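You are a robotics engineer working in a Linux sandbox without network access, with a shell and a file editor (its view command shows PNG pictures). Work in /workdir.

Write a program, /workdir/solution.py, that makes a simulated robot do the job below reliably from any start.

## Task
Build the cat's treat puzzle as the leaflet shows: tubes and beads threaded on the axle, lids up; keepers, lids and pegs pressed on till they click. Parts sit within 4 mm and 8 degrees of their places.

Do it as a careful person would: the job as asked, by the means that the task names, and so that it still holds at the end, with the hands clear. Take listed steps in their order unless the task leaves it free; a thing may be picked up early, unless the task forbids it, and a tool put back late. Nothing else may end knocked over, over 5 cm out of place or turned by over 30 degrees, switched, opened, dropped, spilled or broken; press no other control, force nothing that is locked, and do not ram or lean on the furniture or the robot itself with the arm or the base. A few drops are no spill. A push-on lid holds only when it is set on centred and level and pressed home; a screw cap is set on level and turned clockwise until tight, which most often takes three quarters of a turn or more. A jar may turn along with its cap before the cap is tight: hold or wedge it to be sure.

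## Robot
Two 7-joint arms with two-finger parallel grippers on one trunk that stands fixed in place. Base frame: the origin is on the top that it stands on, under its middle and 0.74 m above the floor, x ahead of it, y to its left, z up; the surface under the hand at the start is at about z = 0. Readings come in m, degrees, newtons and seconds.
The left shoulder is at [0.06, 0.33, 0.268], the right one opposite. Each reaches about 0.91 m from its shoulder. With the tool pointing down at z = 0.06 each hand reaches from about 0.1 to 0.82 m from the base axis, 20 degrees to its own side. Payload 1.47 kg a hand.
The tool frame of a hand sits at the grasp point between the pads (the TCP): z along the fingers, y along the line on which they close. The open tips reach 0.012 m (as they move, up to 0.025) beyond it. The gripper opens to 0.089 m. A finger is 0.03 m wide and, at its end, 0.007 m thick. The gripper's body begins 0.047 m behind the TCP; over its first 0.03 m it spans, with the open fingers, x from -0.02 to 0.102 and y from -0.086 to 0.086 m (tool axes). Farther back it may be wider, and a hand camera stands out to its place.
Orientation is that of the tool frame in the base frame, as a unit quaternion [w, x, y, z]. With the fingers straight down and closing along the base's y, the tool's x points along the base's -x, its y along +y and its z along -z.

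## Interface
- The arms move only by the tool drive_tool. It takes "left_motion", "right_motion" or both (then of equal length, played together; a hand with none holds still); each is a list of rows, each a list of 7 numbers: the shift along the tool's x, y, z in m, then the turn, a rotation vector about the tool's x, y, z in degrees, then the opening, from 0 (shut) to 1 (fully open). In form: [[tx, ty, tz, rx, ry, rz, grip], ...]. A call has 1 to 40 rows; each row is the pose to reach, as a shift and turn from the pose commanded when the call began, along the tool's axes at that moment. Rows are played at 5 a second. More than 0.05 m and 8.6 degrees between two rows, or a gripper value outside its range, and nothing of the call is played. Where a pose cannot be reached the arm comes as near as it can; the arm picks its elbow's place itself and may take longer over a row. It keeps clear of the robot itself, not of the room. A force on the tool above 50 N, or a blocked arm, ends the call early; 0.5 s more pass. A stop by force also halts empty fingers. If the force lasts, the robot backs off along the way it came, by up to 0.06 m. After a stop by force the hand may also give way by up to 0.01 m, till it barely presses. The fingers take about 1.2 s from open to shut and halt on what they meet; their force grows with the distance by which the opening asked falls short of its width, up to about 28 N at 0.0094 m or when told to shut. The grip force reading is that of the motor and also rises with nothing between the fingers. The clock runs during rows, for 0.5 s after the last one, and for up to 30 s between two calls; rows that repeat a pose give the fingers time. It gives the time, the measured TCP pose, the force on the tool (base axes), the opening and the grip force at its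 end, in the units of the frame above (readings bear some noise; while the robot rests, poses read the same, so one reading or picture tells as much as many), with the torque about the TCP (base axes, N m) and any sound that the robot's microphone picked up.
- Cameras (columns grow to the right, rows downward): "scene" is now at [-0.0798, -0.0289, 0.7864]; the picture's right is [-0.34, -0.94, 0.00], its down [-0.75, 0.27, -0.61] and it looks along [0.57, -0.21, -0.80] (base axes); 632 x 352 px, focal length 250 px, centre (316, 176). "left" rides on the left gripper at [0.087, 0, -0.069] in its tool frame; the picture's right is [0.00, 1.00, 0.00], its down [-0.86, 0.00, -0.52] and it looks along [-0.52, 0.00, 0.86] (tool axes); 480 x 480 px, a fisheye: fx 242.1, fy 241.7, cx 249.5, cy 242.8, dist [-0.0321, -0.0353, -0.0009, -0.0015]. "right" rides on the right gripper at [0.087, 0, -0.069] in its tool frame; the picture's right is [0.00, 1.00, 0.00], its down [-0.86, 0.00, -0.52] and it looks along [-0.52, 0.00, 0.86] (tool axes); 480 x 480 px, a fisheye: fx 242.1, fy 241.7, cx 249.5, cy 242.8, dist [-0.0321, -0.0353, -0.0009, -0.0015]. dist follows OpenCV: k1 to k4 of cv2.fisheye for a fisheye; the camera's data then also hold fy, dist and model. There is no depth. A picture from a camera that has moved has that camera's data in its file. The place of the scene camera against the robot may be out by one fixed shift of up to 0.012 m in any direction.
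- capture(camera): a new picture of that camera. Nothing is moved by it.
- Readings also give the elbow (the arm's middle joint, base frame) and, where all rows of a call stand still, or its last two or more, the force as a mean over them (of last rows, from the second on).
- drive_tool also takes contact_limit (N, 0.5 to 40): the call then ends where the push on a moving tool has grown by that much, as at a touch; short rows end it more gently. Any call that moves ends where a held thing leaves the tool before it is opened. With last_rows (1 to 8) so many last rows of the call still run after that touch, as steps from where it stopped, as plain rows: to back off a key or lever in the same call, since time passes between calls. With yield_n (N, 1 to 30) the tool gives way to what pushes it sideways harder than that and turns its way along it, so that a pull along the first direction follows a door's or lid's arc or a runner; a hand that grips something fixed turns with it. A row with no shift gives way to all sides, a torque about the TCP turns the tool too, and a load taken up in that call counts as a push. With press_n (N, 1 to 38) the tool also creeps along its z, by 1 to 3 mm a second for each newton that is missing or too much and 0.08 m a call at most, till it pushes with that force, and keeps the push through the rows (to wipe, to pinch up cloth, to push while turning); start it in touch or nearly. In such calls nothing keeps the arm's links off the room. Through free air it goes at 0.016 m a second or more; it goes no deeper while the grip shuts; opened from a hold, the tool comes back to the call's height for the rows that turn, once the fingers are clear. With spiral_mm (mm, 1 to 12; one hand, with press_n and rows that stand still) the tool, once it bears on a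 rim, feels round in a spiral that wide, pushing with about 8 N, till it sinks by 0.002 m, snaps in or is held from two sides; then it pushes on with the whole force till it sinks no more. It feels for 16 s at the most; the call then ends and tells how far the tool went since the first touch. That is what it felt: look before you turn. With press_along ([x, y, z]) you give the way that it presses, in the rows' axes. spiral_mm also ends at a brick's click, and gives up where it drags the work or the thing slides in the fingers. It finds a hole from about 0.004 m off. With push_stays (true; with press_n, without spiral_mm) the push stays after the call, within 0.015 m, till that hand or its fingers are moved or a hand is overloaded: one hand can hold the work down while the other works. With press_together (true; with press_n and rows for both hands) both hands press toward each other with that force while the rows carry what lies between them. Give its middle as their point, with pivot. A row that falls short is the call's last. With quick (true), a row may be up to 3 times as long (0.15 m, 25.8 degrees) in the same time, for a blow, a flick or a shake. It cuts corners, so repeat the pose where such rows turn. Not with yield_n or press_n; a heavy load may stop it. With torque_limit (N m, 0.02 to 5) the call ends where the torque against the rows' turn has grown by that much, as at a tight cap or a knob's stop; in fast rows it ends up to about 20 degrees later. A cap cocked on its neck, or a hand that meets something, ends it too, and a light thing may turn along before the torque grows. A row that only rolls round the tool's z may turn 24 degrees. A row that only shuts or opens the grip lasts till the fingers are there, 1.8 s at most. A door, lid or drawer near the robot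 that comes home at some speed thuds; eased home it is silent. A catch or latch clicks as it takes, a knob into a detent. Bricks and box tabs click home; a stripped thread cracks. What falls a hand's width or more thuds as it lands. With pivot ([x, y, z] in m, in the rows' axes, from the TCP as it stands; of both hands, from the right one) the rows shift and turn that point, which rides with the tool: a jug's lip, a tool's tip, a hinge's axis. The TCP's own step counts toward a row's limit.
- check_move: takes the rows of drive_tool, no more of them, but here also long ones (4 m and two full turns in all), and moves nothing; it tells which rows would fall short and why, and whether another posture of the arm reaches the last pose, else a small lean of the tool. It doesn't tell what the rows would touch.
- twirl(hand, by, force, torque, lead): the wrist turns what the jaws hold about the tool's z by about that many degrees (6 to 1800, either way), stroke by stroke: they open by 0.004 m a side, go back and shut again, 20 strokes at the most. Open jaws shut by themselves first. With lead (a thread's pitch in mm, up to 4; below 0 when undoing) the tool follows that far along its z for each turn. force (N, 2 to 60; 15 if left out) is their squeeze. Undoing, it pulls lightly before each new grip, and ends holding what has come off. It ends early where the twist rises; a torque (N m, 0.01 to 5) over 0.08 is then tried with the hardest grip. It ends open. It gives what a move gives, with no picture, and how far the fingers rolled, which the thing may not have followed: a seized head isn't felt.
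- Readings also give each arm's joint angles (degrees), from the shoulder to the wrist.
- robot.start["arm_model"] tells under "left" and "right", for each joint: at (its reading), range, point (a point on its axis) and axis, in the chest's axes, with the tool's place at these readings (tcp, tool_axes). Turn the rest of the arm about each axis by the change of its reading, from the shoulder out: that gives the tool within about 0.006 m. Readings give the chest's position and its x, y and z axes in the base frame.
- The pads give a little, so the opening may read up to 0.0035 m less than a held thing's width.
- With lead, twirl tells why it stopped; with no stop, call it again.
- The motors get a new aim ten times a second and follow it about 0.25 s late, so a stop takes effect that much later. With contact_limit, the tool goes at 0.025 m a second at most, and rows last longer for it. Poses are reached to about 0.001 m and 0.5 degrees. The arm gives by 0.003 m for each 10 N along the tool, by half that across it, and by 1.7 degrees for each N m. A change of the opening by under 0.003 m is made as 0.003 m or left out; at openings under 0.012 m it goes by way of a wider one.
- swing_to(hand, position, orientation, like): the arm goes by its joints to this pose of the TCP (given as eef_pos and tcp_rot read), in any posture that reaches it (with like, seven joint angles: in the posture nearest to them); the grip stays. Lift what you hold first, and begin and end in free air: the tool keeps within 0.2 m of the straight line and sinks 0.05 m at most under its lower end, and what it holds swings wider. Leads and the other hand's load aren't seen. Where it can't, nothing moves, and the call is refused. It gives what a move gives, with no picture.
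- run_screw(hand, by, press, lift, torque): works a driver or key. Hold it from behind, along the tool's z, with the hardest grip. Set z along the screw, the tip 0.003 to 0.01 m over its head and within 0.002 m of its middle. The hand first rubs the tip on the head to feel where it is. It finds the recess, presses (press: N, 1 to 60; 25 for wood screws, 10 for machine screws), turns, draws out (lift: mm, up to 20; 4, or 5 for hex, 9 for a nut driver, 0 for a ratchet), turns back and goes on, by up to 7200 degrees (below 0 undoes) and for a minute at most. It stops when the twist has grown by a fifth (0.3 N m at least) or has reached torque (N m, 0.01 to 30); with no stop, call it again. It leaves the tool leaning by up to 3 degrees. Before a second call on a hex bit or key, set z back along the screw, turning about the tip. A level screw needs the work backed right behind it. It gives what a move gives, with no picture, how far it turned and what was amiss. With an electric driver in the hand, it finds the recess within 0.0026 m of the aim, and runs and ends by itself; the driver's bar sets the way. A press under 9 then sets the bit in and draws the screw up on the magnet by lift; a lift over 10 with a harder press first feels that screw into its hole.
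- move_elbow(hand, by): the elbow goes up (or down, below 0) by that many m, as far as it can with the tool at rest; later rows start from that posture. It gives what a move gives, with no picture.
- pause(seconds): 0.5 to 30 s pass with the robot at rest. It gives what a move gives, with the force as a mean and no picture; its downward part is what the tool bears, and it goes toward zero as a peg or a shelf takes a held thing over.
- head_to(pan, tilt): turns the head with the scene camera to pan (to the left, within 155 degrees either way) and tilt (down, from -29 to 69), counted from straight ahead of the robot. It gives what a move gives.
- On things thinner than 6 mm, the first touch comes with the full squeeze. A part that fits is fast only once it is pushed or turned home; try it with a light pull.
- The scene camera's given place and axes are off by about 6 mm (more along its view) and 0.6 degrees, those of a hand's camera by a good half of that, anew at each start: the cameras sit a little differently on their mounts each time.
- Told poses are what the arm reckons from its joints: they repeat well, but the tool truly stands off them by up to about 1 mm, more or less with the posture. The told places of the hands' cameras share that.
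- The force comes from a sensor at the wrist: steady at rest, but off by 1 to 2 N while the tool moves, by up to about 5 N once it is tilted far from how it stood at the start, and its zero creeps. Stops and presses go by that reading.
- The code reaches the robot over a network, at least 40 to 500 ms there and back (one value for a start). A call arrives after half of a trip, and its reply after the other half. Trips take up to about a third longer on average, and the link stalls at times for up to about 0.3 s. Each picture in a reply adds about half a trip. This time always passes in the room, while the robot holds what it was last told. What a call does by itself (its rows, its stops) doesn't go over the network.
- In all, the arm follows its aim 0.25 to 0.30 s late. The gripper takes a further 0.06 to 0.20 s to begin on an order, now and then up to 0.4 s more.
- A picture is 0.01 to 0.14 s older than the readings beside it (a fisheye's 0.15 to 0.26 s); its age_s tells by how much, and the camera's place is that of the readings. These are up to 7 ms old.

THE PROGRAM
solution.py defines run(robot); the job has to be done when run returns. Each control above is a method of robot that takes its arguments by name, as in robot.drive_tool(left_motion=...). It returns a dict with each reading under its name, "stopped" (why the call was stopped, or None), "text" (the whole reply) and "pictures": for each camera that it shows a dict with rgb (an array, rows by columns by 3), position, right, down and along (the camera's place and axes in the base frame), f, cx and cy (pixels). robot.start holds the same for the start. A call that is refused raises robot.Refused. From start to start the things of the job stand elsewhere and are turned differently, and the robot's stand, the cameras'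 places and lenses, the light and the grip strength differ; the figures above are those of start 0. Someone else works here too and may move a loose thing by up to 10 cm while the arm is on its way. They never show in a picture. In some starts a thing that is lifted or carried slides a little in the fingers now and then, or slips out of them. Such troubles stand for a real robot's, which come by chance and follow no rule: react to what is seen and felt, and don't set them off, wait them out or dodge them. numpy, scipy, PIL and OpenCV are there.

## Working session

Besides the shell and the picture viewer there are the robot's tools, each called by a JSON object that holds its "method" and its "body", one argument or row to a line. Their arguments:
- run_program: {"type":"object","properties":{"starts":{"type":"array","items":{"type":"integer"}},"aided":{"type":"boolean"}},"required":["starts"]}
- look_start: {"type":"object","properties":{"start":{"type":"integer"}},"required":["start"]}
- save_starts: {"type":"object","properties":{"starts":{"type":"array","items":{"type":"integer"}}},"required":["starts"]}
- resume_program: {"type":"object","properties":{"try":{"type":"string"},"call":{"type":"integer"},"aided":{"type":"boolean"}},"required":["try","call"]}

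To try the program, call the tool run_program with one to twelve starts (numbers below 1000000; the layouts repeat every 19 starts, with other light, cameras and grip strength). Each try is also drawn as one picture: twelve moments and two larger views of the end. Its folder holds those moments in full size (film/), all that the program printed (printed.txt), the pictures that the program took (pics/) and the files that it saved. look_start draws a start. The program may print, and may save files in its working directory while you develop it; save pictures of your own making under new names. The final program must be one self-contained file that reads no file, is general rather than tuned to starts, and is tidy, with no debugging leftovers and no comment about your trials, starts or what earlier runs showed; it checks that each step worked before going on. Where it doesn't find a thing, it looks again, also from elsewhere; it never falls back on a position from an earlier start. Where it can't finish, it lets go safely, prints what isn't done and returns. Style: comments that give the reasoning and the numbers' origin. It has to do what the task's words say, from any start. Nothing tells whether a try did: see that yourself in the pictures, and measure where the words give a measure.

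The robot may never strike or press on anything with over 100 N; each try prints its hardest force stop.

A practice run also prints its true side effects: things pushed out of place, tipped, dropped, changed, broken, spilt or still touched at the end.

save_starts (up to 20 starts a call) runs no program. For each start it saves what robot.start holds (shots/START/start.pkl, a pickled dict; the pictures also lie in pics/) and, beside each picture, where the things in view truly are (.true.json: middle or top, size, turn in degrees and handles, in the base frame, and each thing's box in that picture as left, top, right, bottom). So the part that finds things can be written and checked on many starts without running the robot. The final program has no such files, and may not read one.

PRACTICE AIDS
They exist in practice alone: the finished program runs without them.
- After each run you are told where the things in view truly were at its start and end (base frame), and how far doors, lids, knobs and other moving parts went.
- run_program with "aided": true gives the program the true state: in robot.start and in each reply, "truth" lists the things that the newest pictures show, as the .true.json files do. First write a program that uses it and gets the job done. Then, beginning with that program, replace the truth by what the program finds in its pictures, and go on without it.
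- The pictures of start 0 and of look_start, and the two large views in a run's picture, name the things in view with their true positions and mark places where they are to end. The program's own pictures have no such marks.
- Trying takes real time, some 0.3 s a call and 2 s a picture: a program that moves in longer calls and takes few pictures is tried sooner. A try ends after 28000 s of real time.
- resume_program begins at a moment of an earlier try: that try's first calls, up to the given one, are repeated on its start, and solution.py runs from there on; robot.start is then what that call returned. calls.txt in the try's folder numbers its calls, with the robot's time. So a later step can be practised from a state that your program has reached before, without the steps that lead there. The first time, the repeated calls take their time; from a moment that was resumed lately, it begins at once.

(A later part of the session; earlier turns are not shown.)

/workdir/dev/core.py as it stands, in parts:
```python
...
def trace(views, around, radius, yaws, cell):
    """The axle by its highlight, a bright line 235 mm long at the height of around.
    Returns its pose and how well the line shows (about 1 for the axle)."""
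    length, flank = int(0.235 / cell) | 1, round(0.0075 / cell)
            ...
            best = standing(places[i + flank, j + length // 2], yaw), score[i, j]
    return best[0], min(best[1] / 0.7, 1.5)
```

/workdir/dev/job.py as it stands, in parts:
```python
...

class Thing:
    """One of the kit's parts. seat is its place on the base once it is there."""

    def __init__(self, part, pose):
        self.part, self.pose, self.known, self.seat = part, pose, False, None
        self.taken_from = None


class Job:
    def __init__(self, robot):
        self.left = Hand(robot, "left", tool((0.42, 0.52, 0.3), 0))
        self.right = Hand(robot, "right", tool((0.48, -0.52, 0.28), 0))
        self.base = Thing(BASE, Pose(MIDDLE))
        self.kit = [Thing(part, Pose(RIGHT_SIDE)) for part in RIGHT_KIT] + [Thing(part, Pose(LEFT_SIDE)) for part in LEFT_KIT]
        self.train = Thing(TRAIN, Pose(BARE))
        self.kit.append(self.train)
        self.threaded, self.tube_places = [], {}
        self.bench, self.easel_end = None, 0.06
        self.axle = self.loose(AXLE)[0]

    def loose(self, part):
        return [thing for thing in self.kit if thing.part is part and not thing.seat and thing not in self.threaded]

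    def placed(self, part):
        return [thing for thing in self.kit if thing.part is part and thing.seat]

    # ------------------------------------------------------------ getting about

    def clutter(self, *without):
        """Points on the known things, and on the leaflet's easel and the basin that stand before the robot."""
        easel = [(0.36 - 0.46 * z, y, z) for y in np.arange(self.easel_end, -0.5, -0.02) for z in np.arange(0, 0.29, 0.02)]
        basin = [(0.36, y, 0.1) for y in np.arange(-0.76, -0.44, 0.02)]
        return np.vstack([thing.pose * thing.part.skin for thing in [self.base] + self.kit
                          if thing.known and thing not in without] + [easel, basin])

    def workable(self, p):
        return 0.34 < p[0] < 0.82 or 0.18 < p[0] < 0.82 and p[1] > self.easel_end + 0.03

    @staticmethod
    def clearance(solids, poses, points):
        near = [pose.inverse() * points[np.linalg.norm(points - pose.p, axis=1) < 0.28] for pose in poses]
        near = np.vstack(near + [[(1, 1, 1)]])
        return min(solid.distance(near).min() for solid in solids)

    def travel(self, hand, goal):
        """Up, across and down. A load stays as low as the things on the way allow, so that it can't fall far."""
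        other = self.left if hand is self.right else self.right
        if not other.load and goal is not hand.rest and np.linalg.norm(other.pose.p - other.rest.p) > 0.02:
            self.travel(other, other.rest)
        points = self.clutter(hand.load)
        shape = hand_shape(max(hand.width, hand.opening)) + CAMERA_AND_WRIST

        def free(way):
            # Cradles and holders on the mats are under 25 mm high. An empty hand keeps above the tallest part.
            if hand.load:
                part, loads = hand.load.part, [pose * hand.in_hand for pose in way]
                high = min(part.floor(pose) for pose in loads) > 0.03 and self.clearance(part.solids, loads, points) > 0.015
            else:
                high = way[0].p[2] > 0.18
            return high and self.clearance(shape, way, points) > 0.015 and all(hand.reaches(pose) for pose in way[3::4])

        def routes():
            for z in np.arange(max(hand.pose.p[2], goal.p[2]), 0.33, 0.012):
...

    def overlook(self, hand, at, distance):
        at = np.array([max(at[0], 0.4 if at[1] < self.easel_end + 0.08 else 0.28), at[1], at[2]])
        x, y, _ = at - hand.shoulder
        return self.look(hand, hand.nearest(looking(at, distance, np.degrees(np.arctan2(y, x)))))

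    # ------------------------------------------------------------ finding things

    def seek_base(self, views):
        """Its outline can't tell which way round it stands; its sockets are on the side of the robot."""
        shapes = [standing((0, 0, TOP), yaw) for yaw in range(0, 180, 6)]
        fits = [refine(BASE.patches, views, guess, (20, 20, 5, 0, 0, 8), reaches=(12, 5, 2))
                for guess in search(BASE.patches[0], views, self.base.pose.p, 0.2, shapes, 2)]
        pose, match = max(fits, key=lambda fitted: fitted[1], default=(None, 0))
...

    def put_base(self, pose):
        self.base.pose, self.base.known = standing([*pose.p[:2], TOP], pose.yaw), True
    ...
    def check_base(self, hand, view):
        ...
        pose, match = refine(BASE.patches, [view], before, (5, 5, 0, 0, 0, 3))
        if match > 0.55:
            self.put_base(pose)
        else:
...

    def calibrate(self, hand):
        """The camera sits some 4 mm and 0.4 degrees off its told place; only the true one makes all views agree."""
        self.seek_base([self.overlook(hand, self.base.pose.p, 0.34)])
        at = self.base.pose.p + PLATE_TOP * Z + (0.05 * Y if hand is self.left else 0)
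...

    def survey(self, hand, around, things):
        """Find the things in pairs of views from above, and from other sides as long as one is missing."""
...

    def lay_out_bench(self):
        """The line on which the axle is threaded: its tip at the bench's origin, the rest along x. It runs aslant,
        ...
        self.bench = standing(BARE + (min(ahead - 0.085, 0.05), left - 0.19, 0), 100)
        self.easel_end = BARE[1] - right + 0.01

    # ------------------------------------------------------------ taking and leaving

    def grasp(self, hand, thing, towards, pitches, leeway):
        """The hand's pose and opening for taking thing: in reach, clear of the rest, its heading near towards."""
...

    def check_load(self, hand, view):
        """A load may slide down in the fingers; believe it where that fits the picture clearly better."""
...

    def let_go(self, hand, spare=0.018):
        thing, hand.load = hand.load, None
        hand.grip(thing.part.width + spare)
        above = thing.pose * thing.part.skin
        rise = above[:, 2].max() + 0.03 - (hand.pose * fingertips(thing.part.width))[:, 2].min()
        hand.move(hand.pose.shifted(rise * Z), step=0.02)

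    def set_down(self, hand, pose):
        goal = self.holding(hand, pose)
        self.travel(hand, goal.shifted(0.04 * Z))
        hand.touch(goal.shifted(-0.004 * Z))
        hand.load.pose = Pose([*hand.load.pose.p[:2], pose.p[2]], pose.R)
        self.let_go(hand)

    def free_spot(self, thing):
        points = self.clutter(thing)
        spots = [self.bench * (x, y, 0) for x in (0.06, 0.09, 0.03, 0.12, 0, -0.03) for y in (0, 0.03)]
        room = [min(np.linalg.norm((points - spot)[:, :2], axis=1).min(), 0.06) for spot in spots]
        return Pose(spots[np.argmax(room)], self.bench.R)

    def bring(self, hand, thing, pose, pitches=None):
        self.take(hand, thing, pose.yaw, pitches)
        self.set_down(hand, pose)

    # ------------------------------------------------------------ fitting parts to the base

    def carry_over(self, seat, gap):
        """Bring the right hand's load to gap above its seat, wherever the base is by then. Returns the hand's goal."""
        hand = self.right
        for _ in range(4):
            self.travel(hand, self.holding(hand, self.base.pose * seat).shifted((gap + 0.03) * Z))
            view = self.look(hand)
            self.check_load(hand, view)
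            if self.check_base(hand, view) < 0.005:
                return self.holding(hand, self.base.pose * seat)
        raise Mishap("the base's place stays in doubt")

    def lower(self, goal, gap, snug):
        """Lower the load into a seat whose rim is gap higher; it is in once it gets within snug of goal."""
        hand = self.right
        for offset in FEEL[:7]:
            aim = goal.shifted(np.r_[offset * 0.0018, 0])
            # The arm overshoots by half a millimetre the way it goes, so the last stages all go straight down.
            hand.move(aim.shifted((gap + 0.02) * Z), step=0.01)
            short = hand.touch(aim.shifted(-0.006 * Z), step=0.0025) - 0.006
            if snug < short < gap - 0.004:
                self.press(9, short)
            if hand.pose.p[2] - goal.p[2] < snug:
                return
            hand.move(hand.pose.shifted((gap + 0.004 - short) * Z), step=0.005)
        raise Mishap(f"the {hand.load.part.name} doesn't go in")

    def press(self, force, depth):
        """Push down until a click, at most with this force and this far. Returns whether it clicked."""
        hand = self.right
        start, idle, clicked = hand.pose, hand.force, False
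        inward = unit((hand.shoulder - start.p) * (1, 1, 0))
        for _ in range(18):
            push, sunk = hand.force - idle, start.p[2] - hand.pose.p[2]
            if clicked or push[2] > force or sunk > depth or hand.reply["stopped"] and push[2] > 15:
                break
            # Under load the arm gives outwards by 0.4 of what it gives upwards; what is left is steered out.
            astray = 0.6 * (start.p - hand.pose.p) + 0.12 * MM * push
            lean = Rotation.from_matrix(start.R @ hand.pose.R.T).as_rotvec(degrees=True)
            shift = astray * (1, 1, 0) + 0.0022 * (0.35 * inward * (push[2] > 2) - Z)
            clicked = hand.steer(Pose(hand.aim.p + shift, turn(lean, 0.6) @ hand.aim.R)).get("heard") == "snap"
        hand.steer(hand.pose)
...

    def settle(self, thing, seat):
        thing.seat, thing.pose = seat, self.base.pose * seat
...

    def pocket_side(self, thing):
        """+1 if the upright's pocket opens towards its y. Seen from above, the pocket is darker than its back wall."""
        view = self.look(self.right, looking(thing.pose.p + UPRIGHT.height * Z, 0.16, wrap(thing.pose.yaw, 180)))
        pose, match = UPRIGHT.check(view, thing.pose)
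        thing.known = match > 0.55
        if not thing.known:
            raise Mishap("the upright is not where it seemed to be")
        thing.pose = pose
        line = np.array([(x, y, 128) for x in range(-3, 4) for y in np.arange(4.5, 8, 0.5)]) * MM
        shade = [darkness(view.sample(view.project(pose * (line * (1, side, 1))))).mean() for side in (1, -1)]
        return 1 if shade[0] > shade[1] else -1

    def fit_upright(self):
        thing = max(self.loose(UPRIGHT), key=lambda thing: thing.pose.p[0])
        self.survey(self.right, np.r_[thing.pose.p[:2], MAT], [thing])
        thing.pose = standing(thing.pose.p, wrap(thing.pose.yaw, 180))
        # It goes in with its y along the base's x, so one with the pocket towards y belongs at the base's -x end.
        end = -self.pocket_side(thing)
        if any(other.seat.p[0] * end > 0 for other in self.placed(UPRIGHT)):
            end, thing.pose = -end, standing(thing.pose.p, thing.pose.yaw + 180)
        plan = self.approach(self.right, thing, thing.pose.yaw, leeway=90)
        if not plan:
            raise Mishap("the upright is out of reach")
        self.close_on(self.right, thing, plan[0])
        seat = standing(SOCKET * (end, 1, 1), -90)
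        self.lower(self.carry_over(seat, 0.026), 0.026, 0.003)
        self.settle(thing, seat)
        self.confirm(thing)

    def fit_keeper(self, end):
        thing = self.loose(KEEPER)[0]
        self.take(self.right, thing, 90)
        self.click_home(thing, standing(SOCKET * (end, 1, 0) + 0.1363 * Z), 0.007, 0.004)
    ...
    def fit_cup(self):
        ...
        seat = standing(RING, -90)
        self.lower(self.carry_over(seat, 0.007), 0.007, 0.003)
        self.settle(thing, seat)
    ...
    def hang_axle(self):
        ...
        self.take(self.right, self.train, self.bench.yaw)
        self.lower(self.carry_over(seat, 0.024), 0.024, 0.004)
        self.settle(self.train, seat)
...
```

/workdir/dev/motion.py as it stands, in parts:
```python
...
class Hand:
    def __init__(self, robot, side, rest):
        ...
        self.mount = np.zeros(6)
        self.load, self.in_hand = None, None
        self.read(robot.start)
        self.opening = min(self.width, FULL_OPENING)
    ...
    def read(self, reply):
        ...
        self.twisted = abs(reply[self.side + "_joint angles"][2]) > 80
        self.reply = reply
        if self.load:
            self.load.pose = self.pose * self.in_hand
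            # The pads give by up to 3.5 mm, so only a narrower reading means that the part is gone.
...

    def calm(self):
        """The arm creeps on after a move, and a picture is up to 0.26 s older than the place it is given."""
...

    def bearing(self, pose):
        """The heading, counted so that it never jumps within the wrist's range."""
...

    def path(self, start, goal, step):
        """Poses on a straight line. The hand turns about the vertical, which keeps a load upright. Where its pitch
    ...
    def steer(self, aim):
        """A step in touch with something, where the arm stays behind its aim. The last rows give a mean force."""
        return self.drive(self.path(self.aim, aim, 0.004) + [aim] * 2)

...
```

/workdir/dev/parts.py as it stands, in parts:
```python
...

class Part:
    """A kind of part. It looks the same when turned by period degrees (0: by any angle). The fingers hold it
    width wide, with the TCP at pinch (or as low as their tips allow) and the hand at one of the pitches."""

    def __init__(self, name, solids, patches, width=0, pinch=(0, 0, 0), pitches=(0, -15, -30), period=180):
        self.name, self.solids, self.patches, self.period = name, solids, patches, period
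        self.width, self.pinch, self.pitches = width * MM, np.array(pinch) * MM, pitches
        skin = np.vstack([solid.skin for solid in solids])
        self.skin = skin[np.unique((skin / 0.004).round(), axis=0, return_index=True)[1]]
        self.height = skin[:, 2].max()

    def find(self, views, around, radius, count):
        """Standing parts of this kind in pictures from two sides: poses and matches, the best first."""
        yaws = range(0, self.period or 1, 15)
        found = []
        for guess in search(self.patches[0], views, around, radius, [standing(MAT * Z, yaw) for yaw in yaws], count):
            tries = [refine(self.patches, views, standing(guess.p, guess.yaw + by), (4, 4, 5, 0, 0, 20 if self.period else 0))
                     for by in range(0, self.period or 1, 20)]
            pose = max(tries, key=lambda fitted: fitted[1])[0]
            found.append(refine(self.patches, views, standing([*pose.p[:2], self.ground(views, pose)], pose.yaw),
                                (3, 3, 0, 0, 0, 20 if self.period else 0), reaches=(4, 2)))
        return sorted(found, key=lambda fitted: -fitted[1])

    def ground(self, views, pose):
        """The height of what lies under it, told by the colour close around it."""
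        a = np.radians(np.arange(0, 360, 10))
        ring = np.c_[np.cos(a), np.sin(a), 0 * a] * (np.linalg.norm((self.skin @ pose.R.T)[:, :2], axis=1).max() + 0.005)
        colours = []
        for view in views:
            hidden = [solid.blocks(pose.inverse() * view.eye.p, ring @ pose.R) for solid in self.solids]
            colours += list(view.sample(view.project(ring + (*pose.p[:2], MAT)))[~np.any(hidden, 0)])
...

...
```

```bash
cd /workdir/dev; python - <<'E'
exec(open('ed.py').read())
sub('core.py','return best[0], min(best[1] / 0.7, 1.5)','return best')
sub('core.py','(about 1 for the axle)','(about 1 for the axle, up to 0.6 for other bright edges)')
between('parts.py','class Part:','def disc','''class Part:
    """A kind of part in one way of resting. It looks the same when turned by period degrees (0: by any angle).
    The fingers hold it width wide, with the TCP at pinch (or as low as their tips allow) and at one of the pitches."""

    def __init__(self, name, solids, patches, width=0, pinch=(0, 0, 0), pitches=(0, -15, -30), period=180):
        self.name, self.solids, self.patches, self.period = name, solids, patches, period
        self.width, self.pinch, self.pitches = width * MM, np.array(pinch) * MM, pitches
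        skin = np.vstack([solid.skin for solid in solids])
        self.skin = skin[np.unique((skin / 0.004).round(), axis=0, return_index=True)[1]]
        self.height = skin[:, 2].max()
        self.kind, self.attitudes = self, [self]
        self.righted = self.tip = None

    def tipped(self, width, yaw=0, by=90, patches=None, period=360, **grip):
        """The part fallen over: turned by yaw, then tipped towards x. Tipping it back about y rights it."""
        spun = Pose(R=turn(Y, by) @ turn(Z, yaw))
        corners = spun * np.vstack([solid.corners for solid in self.solids])
        tip = spun.shifted(-corners.min(0) - np.ptp(corners, axis=0) * (0.5, 0.5, 0))
        solids = [Solid(tip * solid.corners / MM) for solid in self.solids]
        part = Part(self.name, solids, patches or [Patch(solids, self.patches[0].colour)], width, period=period, **grip)
        part.kind, part.righted, part.tip = self.kind, self, tip
        self.kind.attitudes.append(part)
        return part

    def find(self, views, around, radius, count):
        """Parts that rest this way, in pictures from two sides: poses and matches, the best first."""
        yaws = range(0, self.period or 1, 15)
        found = []
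        for guess in search(self.patches[0], views, around, radius, [standing(MAT * Z, yaw) for yaw in yaws], count):
            tries = [refine(self.patches, views, standing(guess.p, guess.yaw + by), (4, 4, 5, 0, 0, 20 if self.period else 0))
                     for by in range(0, self.period or 1, 20)]
            pose = max(tries, key=lambda fitted: fitted[1])[0]
            found.append(refine(self.patches, views, standing([*pose.p[:2], self.ground(views, pose)], pose.yaw),
                                (3, 3, 0, 0, 0, 20 if self.period else 0), reaches=(4, 2)))
        return sorted(found, key=lambda fitted: -fitted[1])

    def ground(self, views, pose):
        """The height of what lies under it, told by the colour 5 mm around it."""
        a = np.radians(np.arange(0, 360, 10))
        ring = np.c_[np.cos(a), np.sin(a), 0 * a]
        ring *= (self.skin.max(0) + 0.005) / abs(ring).max(1)[:, None]
        colours = []
        for view in views:
            hidden = [solid.blocks(pose.inverse() * view.eye.p, ring) for solid in self.solids]
            colours += list(view.sample(view.project(standing([*pose.p[:2], MAT], pose.yaw) * ring))[~np.any(hidden, 0)])
        colours = np.array(colours or [(0, 0, 0)], np.float32)
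        return TOP if WOOD(colours).mean() > 0.7 else PLATE_TOP if TEAL(colours).mean() > 0.5 else MAT

    def check(self, view, pose):
        """A resting part's pose and match in a picture from close by."""
        return refine(self.patches, [view], pose, (4, 4, 0, 0, 0, 4 if self.period else 0), reaches=(9, 4, 2))

    def clear_of_floor(self, hold):
        """A pose of the hand in the part's frame, raised until the fingertips are 1.5 mm above the floor."""
        return hold.shifted(max(0, 0.0015 - (hold * fingertips(self.width))[:, 2].min()) * Z)

    def hold(self, yaw, pitch):
        return self.clear_of_floor(tool(turn(Z, yaw if self.period < 360 else 0) @ self.pinch, yaw, pitch))

    def turning_holds(self):
        """Holds for righting it. Near the top the hand can lean by 30 degrees to the camera's side and by 70 to the
        other; so it takes the part leaning one way and sets it down leaning the other."""
        holds = [self.tip * self.clear_of_floor(self.tip.inverse() * self.hold(0, pitch)) for pitch in (30, 20)]
        return [standing((0, 0, 0), yaw) * hold for hold in holds for yaw in range(0, 360, self.period or 30)]


class Rod(Part):
    """The axle, its line at height line above its origin. Steel mirrors the wood, so only its highlight stands out:
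    7 mm wide, 2.5 mm above its line, 2 mm short of its ends. The patch is that at the tip."""

    def __init__(self, line, **grip):
        tip = Patch([lathe([(80, 3.4), (115.5, 3.4)], 0, (0, 0, line + 2.5))], greyness,
                    covers=[lathe([(70, 7), (92, 7)], 0, (0, 0, line))])
        super().__init__("axle", [lathe([(-117.5, 5), (117.5, 5)], 0, (0, 0, line))], [tip], width=10, **grip)
        self.line = line * MM * Z

    def find(self, views, around, radius, count):
        pose, _ = trace(views, self.line + (*around[:2], MAT), radius, np.arange(-90, 90, 2.0), 0.003)
        pose.p[2] = self.ground(views, pose.shifted(-self.line)) + self.line[2]
        pose, match = trace(views, pose.p, 0.015, pose.yaw + np.arange(-2, 2.1, 0.4), 0.001)
        return [(pose.shifted(-self.line), match)]

    def check(self, view, pose):
        pose, match = trace([view], pose.p + self.line, 0.012, pose.yaw + np.arange(-2, 2.1, 0.25), 0.0007)
        return pose.shifted(-self.line), match


''')
s=open('parts.py').read()
s=s[:s.index('# Steel mirrors the wood')]+'''AXLE = Rod(15, pinch=(-117.5, 0, 15), pitches=(-30,))
STRAY_AXLE = Rod(5)
STRAY_AXLE.kind = AXLE
AXLE.attitudes.append(STRAY_AXLE)
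# What stays on the mats: the uprights' holders and the axle's cradles.
STANDS = {UPRIGHT: [box((-24, 24), (-12, 12), (0, 15))], AXLE: [box((x - 5, x + 5), (-9, 9), (0, 18)) for x in (-70, 70)]}

# The ways in which a part may come to rest when it is dropped.
for _tube in TUBES:
    _tube.tipped(56, yaw=90, pinch=(20.4, 0, 20))
PEG.tipped(21)
CUP.tipped(55.5, by=79, pinch=(14, 0, 27)).tipped(55.5, by=101, period=0)
LID.tipped(46).tipped(46, period=180, patches=[
    LID.patches[0], Patch([disc(2, (x, 0, 2.5), 4.6) for x in (-8.7, 8.7)], darkness)])
KEEPER.tipped(22.6, yaw=90)
KEEPER.tipped(47).tipped(47, period=180, patches=[
    KEEPER.patches[0], Patch([box((-8.5, 8.5), (-20.5, 20.5), (14.4, 14.5))], darkness)])
UPRIGHT.tipped(16, pinch=(36, 0, 20))
# An upright on its head has the outline of one on its foot; only the look for its pocket tells.
UPENDED = UPRIGHT.tipped(40, yaw=90, pinch=(36, 0, 0)).tipped(40, period=180, pinch=(0, 0, 100))
UPRIGHT.attitudes.remove(UPENDED)
# A bead on its side is threaded as it lies.
LYING_BEAD = BEAD.tipped(18.4, period=180, pinch=(-7, 0, 0))
LYING_BEAD.righted = None
'''
open('parts.py','w').write(s)
E
python - <<'E'
exec(open('/workdir/dev/vis.py').read())
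for k in (UPRIGHT,KEEPER,LID,PEG,BEAD,CUP,GREEN):
    for a in k.attitudes+([UPENDED] if k is UPRIGHT else []):
        print(a.name,a.period,(a.skin.min(0)*1000).round(1),(a.skin.max(0)*1000).round(1),(a.turning_holds()[0].p*1000).round(1) if a.righted else '', ((a.tip.inverse()*a.turning_holds()[0]).p*1000).round(1) if a.righted else '')
E
```

```text
upright 180 [-20.  -8.   0.] [ 20.   8. 128.]  
upright 360 [-64.  -8.   0.] [64.  8. 40.] [36.   0.  30.6] [-10.6   0.  100. ]
upright 360 [-64. -20.   0.] [64. 20. 16.] [36.   0.  29.7] [ -0.   21.7 100. ]
upright 180 [ -8. -20.   0.] [  8.  20. 128.] [ 18.4   0.  100. ] [-36.    0.   26.4]
keeper 180 [-11.3 -23.3   0. ] [11.3 23.3 14.5]  
keeper 360 [ -7.3 -11.3   0. ] [ 7.3 11.3 46.6] [19.7  0.  30.6] [-0.   7.3 27. ]
keeper 360 [ -7.3 -23.3   0. ] [ 7.3 23.3 22.6] [18.8  0.  28.9] [-17.6   0.   26. ]
keeper 180 [-11.3 -23.3   0. ] [11.3 23.3 14.5] [14.7  0.  28.9] [-21.7   0.   26. ]
lid 180 [-23. -23.   0.] [23. 23. 13.]  
lid 360 [ -6.5 -23.    0. ] [ 6.5 23.  46. ] [19.6  0.  29.1] [-6.1  0.  26.1]
lid 180 [-23. -23.   0.] [23. 23. 13.] [ 3.1  0.  29.1] [-22.6   0.   26.1]
peg 0 [-10.3 -10.3   0. ] [10.3 10.3 44. ]  
peg 360 [-22.  -10.3   0.2] [22.  10.4 20.9] [ 5.   0.  30.6] [-20.2   0.   27. ]
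bead 0 [-9.1 -9.1  0. ] [ 9.1  9.1 19. ]  
bead 180 [-9.5 -9.1  0. ] [ 9.5  9.1 18.3]  
cup 0 [-28. -28.   0.] [28.  28.  34.5]  
cup 360 [-21.6 -28.    0. ] [21.6 28.  55. ] [14.   0.  27.8] [-0.7  0.  32.3]
cup 0 [-28. -28.   0.] [28.  28.  34.5] [ 0.5  0.  27.7] [-11.    0.   22.7]
green tube 180 [-28.  -19.8   0. ] [28.  19.8 88. ]  
green tube 360 [-44. -28.   0.] [44.  28.  39.6] [20.4  0.  27.7] [-0.   7.9 64.4]
```

```bash
cd /workdir/dev; python - <<'E'
exec(open('ed.py').read())
sub('motion.py','''        self.load, self.in_hand = None, None
''','''        self.load, self.in_hand, self.clicked = None, None, False
''')
sub('motion.py','''        self.reply = reply
''','''        self.reply = reply
        self.clicked |= reply.get("heard") == "snap"
''')
sub('motion.py','''        return self.drive(self.path(self.aim, aim, 0.004) + [aim] * 2)''','''        self.drive(self.path(self.aim, aim, 0.004) + [aim] * 2)''')
sub('motion.py','''    def calm(self):''','''    def shape(self, opening=None):
        return hand_shape(opening or max(self.width, self.opening)) + CAMERA_AND_WRIST

    def calm(self):''')
between('job.py','class Thing:','class Job:','''class Thing:
    """One of the kit's parts. home is where it was first found, seat its place on the base once it is there."""

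    def __init__(self, part, pose):
        self.part, self.pose, self.known = part, pose, False
        self.home = self.seat = self.taken_from = None

    @property
    def skin(self):
        return self.pose * self.part.skin

    def holds(self, towards, pitches=None):
        """The hand's poses for taking it, in its own frame: first those at the first pitch and a heading near towards."""
        pitches = pitches or self.part.pitches
        options = sorted((abs(wrap(self.pose.yaw + yaw - towards)) + 4 * abs(pitch - pitches[0]), yaw, pitch)
                         for yaw in range(0, 360, min(self.part.period, 180) or 15) for pitch in pitches)
        return [self.part.hold(yaw, pitch) for _, yaw, pitch in options]


''')
between('job.py','        self.threaded, self.tube_places = [], {}','    def workable','''        self.axle = self.loose(AXLE)[0]
        self.threaded, self.tube_places = [], {}
        self.bench, self.easel_end, self.spots = None, 0.06, []

    def loose(self, part):
        return [thing for thing in self.kit if thing.part.kind is part and not thing.seat and thing not in self.threaded]

    def other(self, hand):
        return self.left if hand is self.right else self.right

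    def free_hands(self, thing):
        """The empty hands, the one nearer to thing first."""
        return sorted((hand for hand in (self.right, self.left) if not hand.load),
                      key=lambda hand: np.linalg.norm(hand.shoulder - thing.pose.p))

    # ------------------------------------------------------------ getting about

    def clutter(self, hand, without):
        """Points on the known things and their stands, on the other hand if it has to stay,
        and on the leaflet's easel and the basin that stand before the robot."""
        other = self.other(hand)
        points = [[(0.36 - 0.46 * z, y, z) for y in np.arange(self.easel_end, -0.5, -0.02) for z in np.arange(0, 0.29, 0.02)],
                  [(0.36, y, 0.1) for y in np.arange(-0.76, -0.44, 0.02)]]
        points += [thing.skin for thing in [self.base] + self.kit if thing.known and thing is not without]
        points += [thing.home * solid.skin for thing in self.kit if thing.home for solid in STANDS.get(thing.part.kind, ())]
        points += [other.pose * solid.skin for solid in other.shape() if other.load]
        return np.vstack(points)

''')
between('job.py','    def travel(','        def routes','''    def travel(self, hand, goal):
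        """Up, across and down. A load stays as low as the things on the way allow, so that it can't fall far."""
        other = self.other(hand)
        if not other.load and goal is not hand.rest and np.linalg.norm(other.pose.p - other.rest.p) > 0.02:
            self.travel(other, other.rest)
        points, shape = self.clutter(hand, hand.load), hand.shape()

        def free(way):
            # A load keeps 15 mm above the base's plate, an empty hand above the tallest part.
            if hand.load:
                part, loads = hand.load.part, [pose * hand.in_hand for pose in way]
                high = (min((pose * part.skin)[:, 2].min() for pose in loads) > 0.03
                        and self.clearance(part.solids, loads, points) > 0.015)
            else:
                high = way[0].p[2] > 0.18
            return high and self.clearance(shape, way, points) > 0.015 and all(hand.reaches(pose) for pose in way[3::4])

''')
between('job.py','    def overlook(','    # ------------------------------------------------------------ finding','''    def overlook(self, hand, at, distance):
        """A view from straight above, with the fingers wide open and so out of the picture's middle."""
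        if not hand.load:
            hand.opening = FULL_OPENING
        at = np.array([max(at[0], 0.4 if at[1] < self.easel_end + 0.08 else 0.28), at[1], at[2]])
        x, y, _ = at - hand.shoulder
        pose, points = hand.nearest(looking(at, distance, np.degrees(np.arctan2(y, x)))), self.clutter(hand, hand.load)
        while pose.p[2] < 0.3 and self.clearance(hand.shape(), [pose], points) < 0.02:
            pose = hand.nearest(pose.shifted(0.02 * Z))
        return self.look(hand, pose)

''')
between('job.py','    def seek_base(','    def put_base','''    def seek_base(self, hand):
        """Its outline can't tell which way round it stands; its sockets are on the side of the robot."""
        shapes = [standing((0, 0, TOP), yaw) for yaw in range(0, 180, 6)]
        for aside, distance in ((0, 0.34), (0.06 * X, 0.38), (0.1 * Y, 0.38), (-0.1 * Y, 0.38)):
            view = self.overlook(hand, self.base.pose.p + aside, distance)
            for guess in search(BASE.patches[0], [view], self.base.pose.p, 0.2, shapes, 2):
                pose, match = refine(BASE.patches, [view], guess, (20, 20, 5, 0, 0, 8), reaches=(12, 5, 2))
                if match > 0.6:
                    return self.put_base(pose)
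        raise Mishap("the base is not to be seen")

''')
between('job.py','        if match > 0.55:\n            self.put_base','    def calibrate','''        if match < 0.65:
            self.seek_base(hand)
            return np.inf
        self.put_base(pose)
        return np.linalg.norm(self.base.pose * SOCKET - before * SOCKET)

''')
sub('job.py','self.seek_base([self.overlook(hand, self.base.pose.p, 0.34)])','self.seek_base(hand)')
between('job.py','    def survey(','    def lay_out_bench','''    def identify(self, thing, views, around, radius, attitudes):
        """Take thing to be the best fit that no other thing accounts for. A hole or hollow
        that is seen as well counts for more than a bare outline that fits a little better."""
        others = [other.pose.p for other in self.kit if other.part.kind is thing.part.kind and other.known and other is not thing]
        fits = [(match + 0.1 * len(part.patches), part, pose)
                for part in attitudes for pose, match in part.find(views, around, radius, len(others) + 3)
                if match > 0.7 and self.workable(pose.p) and all(np.linalg.norm((pose.p - p)[:2]) > 0.016 for p in others)]
        thing.known = bool(fits)
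        if fits:
            _, thing.part, thing.pose = max(fits, key=lambda fitted: fitted[0])
            thing.home = thing.home or thing.pose

    def survey(self, hand, around, things):
        """Find the things in pairs of views from above, and from other sides as long as one is missing.
        One that was found before has since been moved or dropped, and may have fallen over or rolled off."""
        pairs = [(around, Y, 0.33), (around, X, 0.33), (around, X + Y, 0.3), (around, X - Y, 0.38)]
        pairs += [(np.array([0.53, y, MAT]), Y, 0.35) for y in around[1] + np.array([0.2, -0.2])]
        for middle, way, distance in pairs:
            missing = [thing for thing in things if not thing.known]
            if missing:
                views = [self.overlook(hand, middle + side * 0.06 * way, distance) for side in (-1, 1)]
            for thing in missing:
                self.identify(thing, views, middle, 0.22, thing.part.kind.attitudes if thing.home else [thing.part])
        missing = [thing.part.name for thing in things if not thing.known]
        if missing:
            raise Mishap("not found: " + ", ".join(missing))

    def examine(self, thing):
        """Which way up it rests shows only from close by."""
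        at, thing.known = np.r_[thing.pose.p[:2], MAT], True
        views = [self.overlook(self.free_hands(thing)[0], at + side * 0.05 * Y, 0.21) for side in (-1, 1)]
        for view in views:
            view.screens = [screen for screen in view.screens if screen[1] is not thing.pose]
        self.identify(thing, views, at, 0.03, thing.part.kind.attitudes)
        if not thing.known:
            raise Mishap(f"the {thing.part.name} is not where it seemed to be")

    def find_again(self, thing):
        if not thing.known:
            self.survey(self.free_hands(thing)[0], np.r_[thing.pose.p[:2], MAT], [thing])
            self.examine(thing)

''')
sub('job.py','''        self.easel_end = BARE[1] - right + 0.01
''','''        self.easel_end = BARE[1] - right + 0.01
        # Level places for setting a part down: on the bench, and wherever one stood at first.
        self.spots = [self.bench * (x, y, 0) for x in np.arange(-0.06, 0.13, 0.03) for y in (0, 0.03)]
        self.spots += [thing.home.p for thing in self.kit if thing.home and thing.part not in STANDS]
''')
between('job.py','    def grasp(','    def check_load','''    def room(self, hand, pose, opening, points):
        """How much room the hand has on its way down to pose; none at all if that is out of reach."""
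        if not (hand.reaches(pose) and hand.reaches(pose.shifted(0.12 * Z))):
            return -np.inf
        return self.clearance(hand.shape(opening), [pose.shifted(z * Z) for z in (0, 0.02, 0.04, 0.06)], points)

    def grasp(self, hand, thing, holds):
        """Room, hold and opening: the first of the holds that has 3 mm of room, or else the one with the most."""
        points, plans = self.clutter(hand, thing), []
        for hold in holds:
            for opening in thing.part.width + np.array([0.018, 0.009]):
                plans.append((self.room(hand, thing.pose * hold, opening, points), hold, opening))
                if plans[-1][0] > 0.003:
                    return plans[-1]
        return max(plans, key=lambda plan: plan[0])

    def pick(self, hand, thing, holds):
        """Hover over thing and look, until it is seen where the hand is about to take it; then close on it."""
        part = thing.part
        for _ in range(3):
            room, hold, hand.opening = self.grasp(hand, thing, holds)
            if room == -np.inf:
                break
            pose = thing.pose * hold
            rise = thing.skin[:, 2].max() + 0.03 - (pose * fingertips(part.width))[:, 2].min()
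            seen, match = part.check(self.look(hand, pose.shifted(rise * Z)), thing.pose)
            if match < 0.55:
                break
            moved, thing.pose = np.linalg.norm(seen.p - thing.pose.p), seen
            if moved < 0.008:
                return self.close_on(hand, thing, seen * hold)
        thing.known = False
        raise Mishap(f"the {part.name} is not where it seemed to be, or out of reach")

    def close_on(self, hand, thing, pose):
        part, opening = thing.part, hand.opening
        thing.known = False
        hand.move(pose.shifted((hand.pose.p[2] - pose.p[2] - 0.015) * Z))
        if hand.touch(pose, step=0.005) > 0.003:
            raise Mishap(f"the fingers met something on the way down to the {part.name}")
        hand.grip(0)
        if abs(hand.width - part.width) > 0.004:
            hand.grip(opening)
            raise Mishap(f"the fingers didn't close on the {part.name}")
        # The fingers centre the part between them and square it up.
        yaw = heading(hand.pose)
        if part.period == 360 and abs(wrap(thing.pose.yaw - yaw)) > 90:
            yaw += 180
        held = hand.pose.inverse() * standing(thing.pose.p, yaw)
        hand.load, hand.in_hand, thing.known = thing, Pose(held.p * (1, 0, 1), held.R), True
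        if not thing.seat:
            thing.taken_from = hand.pose * hand.in_hand

    def take_by(self, hand, thing, holds):
        """Pick thing up by one of the holds. If none is free, it is first moved, by whichever hand gets at it."""
        if self.grasp(hand, thing, holds)[0] < 0.003:
            for carrier in self.free_hands(thing):
                plain = thing.holds(0, (0, -15, -30, -40))
                if self.grasp(carrier, thing, plain)[0] > 0.003:
                    self.pick(carrier, thing, plain)
                    self.set_down(carrier, self.free_spot(carrier, (hand, holds[0])))
                    break
        self.pick(hand, thing, holds)

    def stand_up(self, thing):
        """Find thing if it is lost, and if it has fallen over, bring it back on its foot by quarter turns.
        Lying, its ends may look alike, so the look afterwards may well find it on its head."""
        self.find_again(thing)
        for _ in range(6):
            part, hand = thing.part, self.free_hands(thing)[0]
            if not part.righted:
                return
            self.take_by(hand, thing, part.turning_holds())
            thing.part, hand.in_hand = part.righted, hand.in_hand * part.tip
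            thing.taken_from = self.free_spot(hand)
            self.set_down(hand, thing.taken_from)
            if not thing.part.righted:
                self.examine(thing)
        raise Mishap(f"the {thing.part.name} doesn't stay on its foot")

    def take(self, hand, thing, towards, pitches=None):
        self.stand_up(thing)
        self.take_by(hand, thing, thing.holds(towards, pitches))

''')
between('job.py','    def let_go(','    # ------------------------------------------------------------ fitting','''    def let_go(self, hand, spare=0.018):
        thing, hand.load = hand.load, None
        hand.grip(thing.part.width + spare)
        rise = thing.skin[:, 2].max() + 0.03 - (hand.pose * fingertips(thing.part.width))[:, 2].min()
        hand.move(hand.pose.shifted(rise * Z), step=0.02)

    def set_down(self, hand, pose):
        goal = self.holding(hand, pose)
        self.travel(hand, goal.shifted(0.04 * Z))
        hand.touch(goal.shifted(-0.004 * Z))
        hand.load.pose = Pose([*hand.load.pose.p[:2], pose.p[2]], pose.R)
        self.let_go(hand)

    def free_spot(self, hand, *takers):
        """The nearest place with 15 mm of room for the load, for the hand that sets it down,
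        and for the takers: (hand, hold) pairs that are to pick it up there."""
        thing, users = hand.load, [(hand, hand.in_hand.inverse()), *takers]
        points, opening = self.clutter(hand, thing), thing.part.width + 0.018
        best = -np.inf, thing.taken_from
        for spot in sorted(self.spots, key=lambda spot: np.linalg.norm(spot - thing.pose.p)):
            poses = [standing(spot, yaw) for yaw in range(0, 360, 20)]
            for pose in sorted(poses, key=lambda pose: sum(abs(user.roll(pose * hold)) ** 2 for user, hold in users)):
                room = self.clearance(thing.part.solids, [pose, pose.shifted(0.04 * Z)], points)
                for user, hold in users:
                    if room > best[0]:
                        room = min(room, self.room(user, pose * hold, opening, points))
                if room > 0.015:
                    return pose
                best = max(best, (room, pose), key=lambda option: option[0])
        return best[1]

''')
between('motion.py','    def bearing(','    def path','''    def roll(self, pose):
        """The heading, counted from the direction in which the arm reaches out."""
        x, y, _ = pose.p - self.shoulder
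        return wrap(heading(pose) - np.degrees(np.arctan2(y, x)))

    def bearing(self, pose):
        """The heading, counted so that it never jumps within the wrist's range."""
        x, y, _ = pose.p - self.shoulder
        return np.degrees(np.arctan2(y, x)) + self.roll(pose)

''')
between('job.py','    def carry_over(','    def settle','''    def carry_over(self, seat, gap):
        """Bring the right hand's load to gap above its seat, wherever the base is by then."""
        hand = self.right
        for _ in range(4):
            self.travel(hand, self.holding(hand, self.base.pose * seat).shifted((gap + 0.03) * Z))
            view = self.look(hand)
            self.check_load(hand, view)
            if self.check_base(hand, view) < 0.005:
                return
        raise Mishap("the base's place stays in doubt")

    def above(self, seat):
        return self.right.load.pose.p[2] - (self.base.pose * seat).p[2]

    def lower(self, seat, gap, snug):
        """Put the load into its seat, whose rim is gap higher; it is in once it gets within snug."""
        hand = self.right
        self.carry_over(seat, gap)
        for offset in FEEL[:7]:
            aim = self.holding(hand, self.base.pose * seat).shifted(np.r_[offset * 0.0018, 0])
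            # The arm overshoots by half a millimetre the way it goes, so the last stages all go straight down.
            hand.move(aim.shifted((gap + 0.02) * Z), step=0.01)
            hand.touch(aim.shifted(-0.006 * Z), step=0.0025)
            if self.above(seat) > snug:
                self.check_load(hand, self.look(hand))
            if snug < self.above(seat) < gap - 0.004:
                self.press(9, self.above(seat))
            if self.above(seat) < snug:
                return
            hand.move(hand.pose.shifted((gap + 0.004 - self.above(seat)) * Z), step=0.005)
        raise Mishap(f"the {hand.load.part.name} doesn't go in")

    def press(self, force, depth):
        """Push down until a click, at most with this force and this far."""
        hand = self.right
        start, idle = hand.pose, hand.force
        inward = unit((hand.shoulder - start.p) * (1, 1, 0))
        for _ in range(18):
            push, sunk = hand.force - idle, start.p[2] - hand.pose.p[2]
            if hand.clicked or push[2] > force or sunk > depth or hand.reply["stopped"] and push[2] > 15:
                break
            # Under load the arm gives outwards by 0.4 of what it gives upwards; what is left is steered out.
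            astray = 0.6 * (start.p - hand.pose.p) + 0.12 * MM * push
            lean = Rotation.from_matrix(start.R @ hand.pose.R.T).as_rotvec(degrees=True)
            shift = astray * (1, 1, 0) + 0.0022 * (0.35 * inward * (push[2] > 2) - Z)
            hand.steer(Pose(hand.aim.p + shift, turn(lean, 0.6) @ hand.aim.R))
        hand.steer(hand.pose)

    def click_home(self, thing, seat, gap, snug):
        """Set the load on its seat and press it till it clicks: in the grip as far as friction holds, then with
        shut fingers. One that doesn't click sits askew, and is taken off again."""
        hand = self.right
        self.lower(seat, gap, snug)
        self.press(37, self.above(seat) + 0.001)
        self.settle(thing, seat)
        if not hand.clicked:
            hand.grip(0)
            top = tool(thing.pose.p + (thing.part.height + fingertips(0)[0, 2]) * Z, heading(hand.pose))
            hand.move(top.shifted((snug + 0.012) * Z), step=0.01)
            hand.touch(top.shifted(-0.002 * Z), step=0.002)
            self.press(42, snug + 0.003)
            hand.move(top.shifted(0.04 * Z), step=0.02)
        if not hand.clicked:
            try:
                self.pick(hand, thing, thing.holds(heading(hand.pose), (0,)))
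            finally:
                thing.seat = None
            raise Mishap(f"the {thing.part.name} didn't click")

''')
sub('job.py','''        hand.load, hand.in_hand, thing.known = thing, Pose(held.p * (1, 0, 1), held.R), True
''','''        hand.load, hand.in_hand, hand.clicked = thing, Pose(held.p * (1, 0, 1), held.R), False
        thing.known = True
''')
between('job.py','    def pocket_side(','    def fit_keeper','''    def pocket_side(self, thing):
        """+1 if the upright's pocket opens towards its y. From above, the pocket is at least
        a third darker than its back wall; where neither side is, the upright stands on its head."""
        pose = self.right.nearest(looking(thing.pose.p + UPRIGHT.height * Z, 0.16, wrap(thing.pose.yaw, 180)))
        view = self.look(self.right, pose)
        pose, match = UPRIGHT.check(view, thing.pose)
        thing.known = match > 0.55
        if not thing.known:
            raise Mishap("the upright is not where it seemed to be")
        thing.pose = pose
        line = np.array([(x, y, 128) for x in range(-3, 4) for y in np.arange(4.5, 8, 0.5)]) * MM
        shade = [darkness(view.sample(view.project(pose * (line * (1, side, 1))))).mean() for side in (1, -1)]
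        if abs(shade[0] - shade[1]) < 0.2:
            thing.part, thing.pose = UPENDED, standing(pose.p, pose.yaw + 90)
            raise Mishap("the upright stands on its head")
        return 1 if shade[0] > shade[1] else -1

    def fit_upright(self):
        thing = max(self.loose(UPRIGHT), key=lambda thing: thing.home.p[0])
        self.stand_up(thing)
        thing.pose = standing(thing.pose.p, wrap(thing.pose.yaw, 180))
        # It goes in with its y along the base's x, so one with the pocket towards y belongs at the base's -x end.
        end = -self.pocket_side(thing)
        if any(other.part is UPRIGHT and other.seat and other.seat.p[0] * end > 0 for other in self.kit):
            end, thing.pose = -end, standing(thing.pose.p, thing.pose.yaw + 180)
        self.take_by(self.right, thing, [UPRIGHT.hold(0, pitch) for pitch in UPRIGHT.pitches])
        seat = standing(SOCKET * (end, 1, 1), -90)
        self.lower(seat, 0.026, 0.003)
        self.settle(thing, seat)
        self.confirm(thing)

''')
sub('job.py','self.lower(self.carry_over(seat, 0.007), 0.007, 0.003)','self.lower(seat, 0.007, 0.003)')
sub('job.py','self.lower(self.carry_over(seat, 0.024), 0.024, 0.004)','self.lower(seat, 0.024, 0.004)')
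E
grep -n "threading" job.py
```

```text
523:    # ------------------------------------------------------------ threading
```

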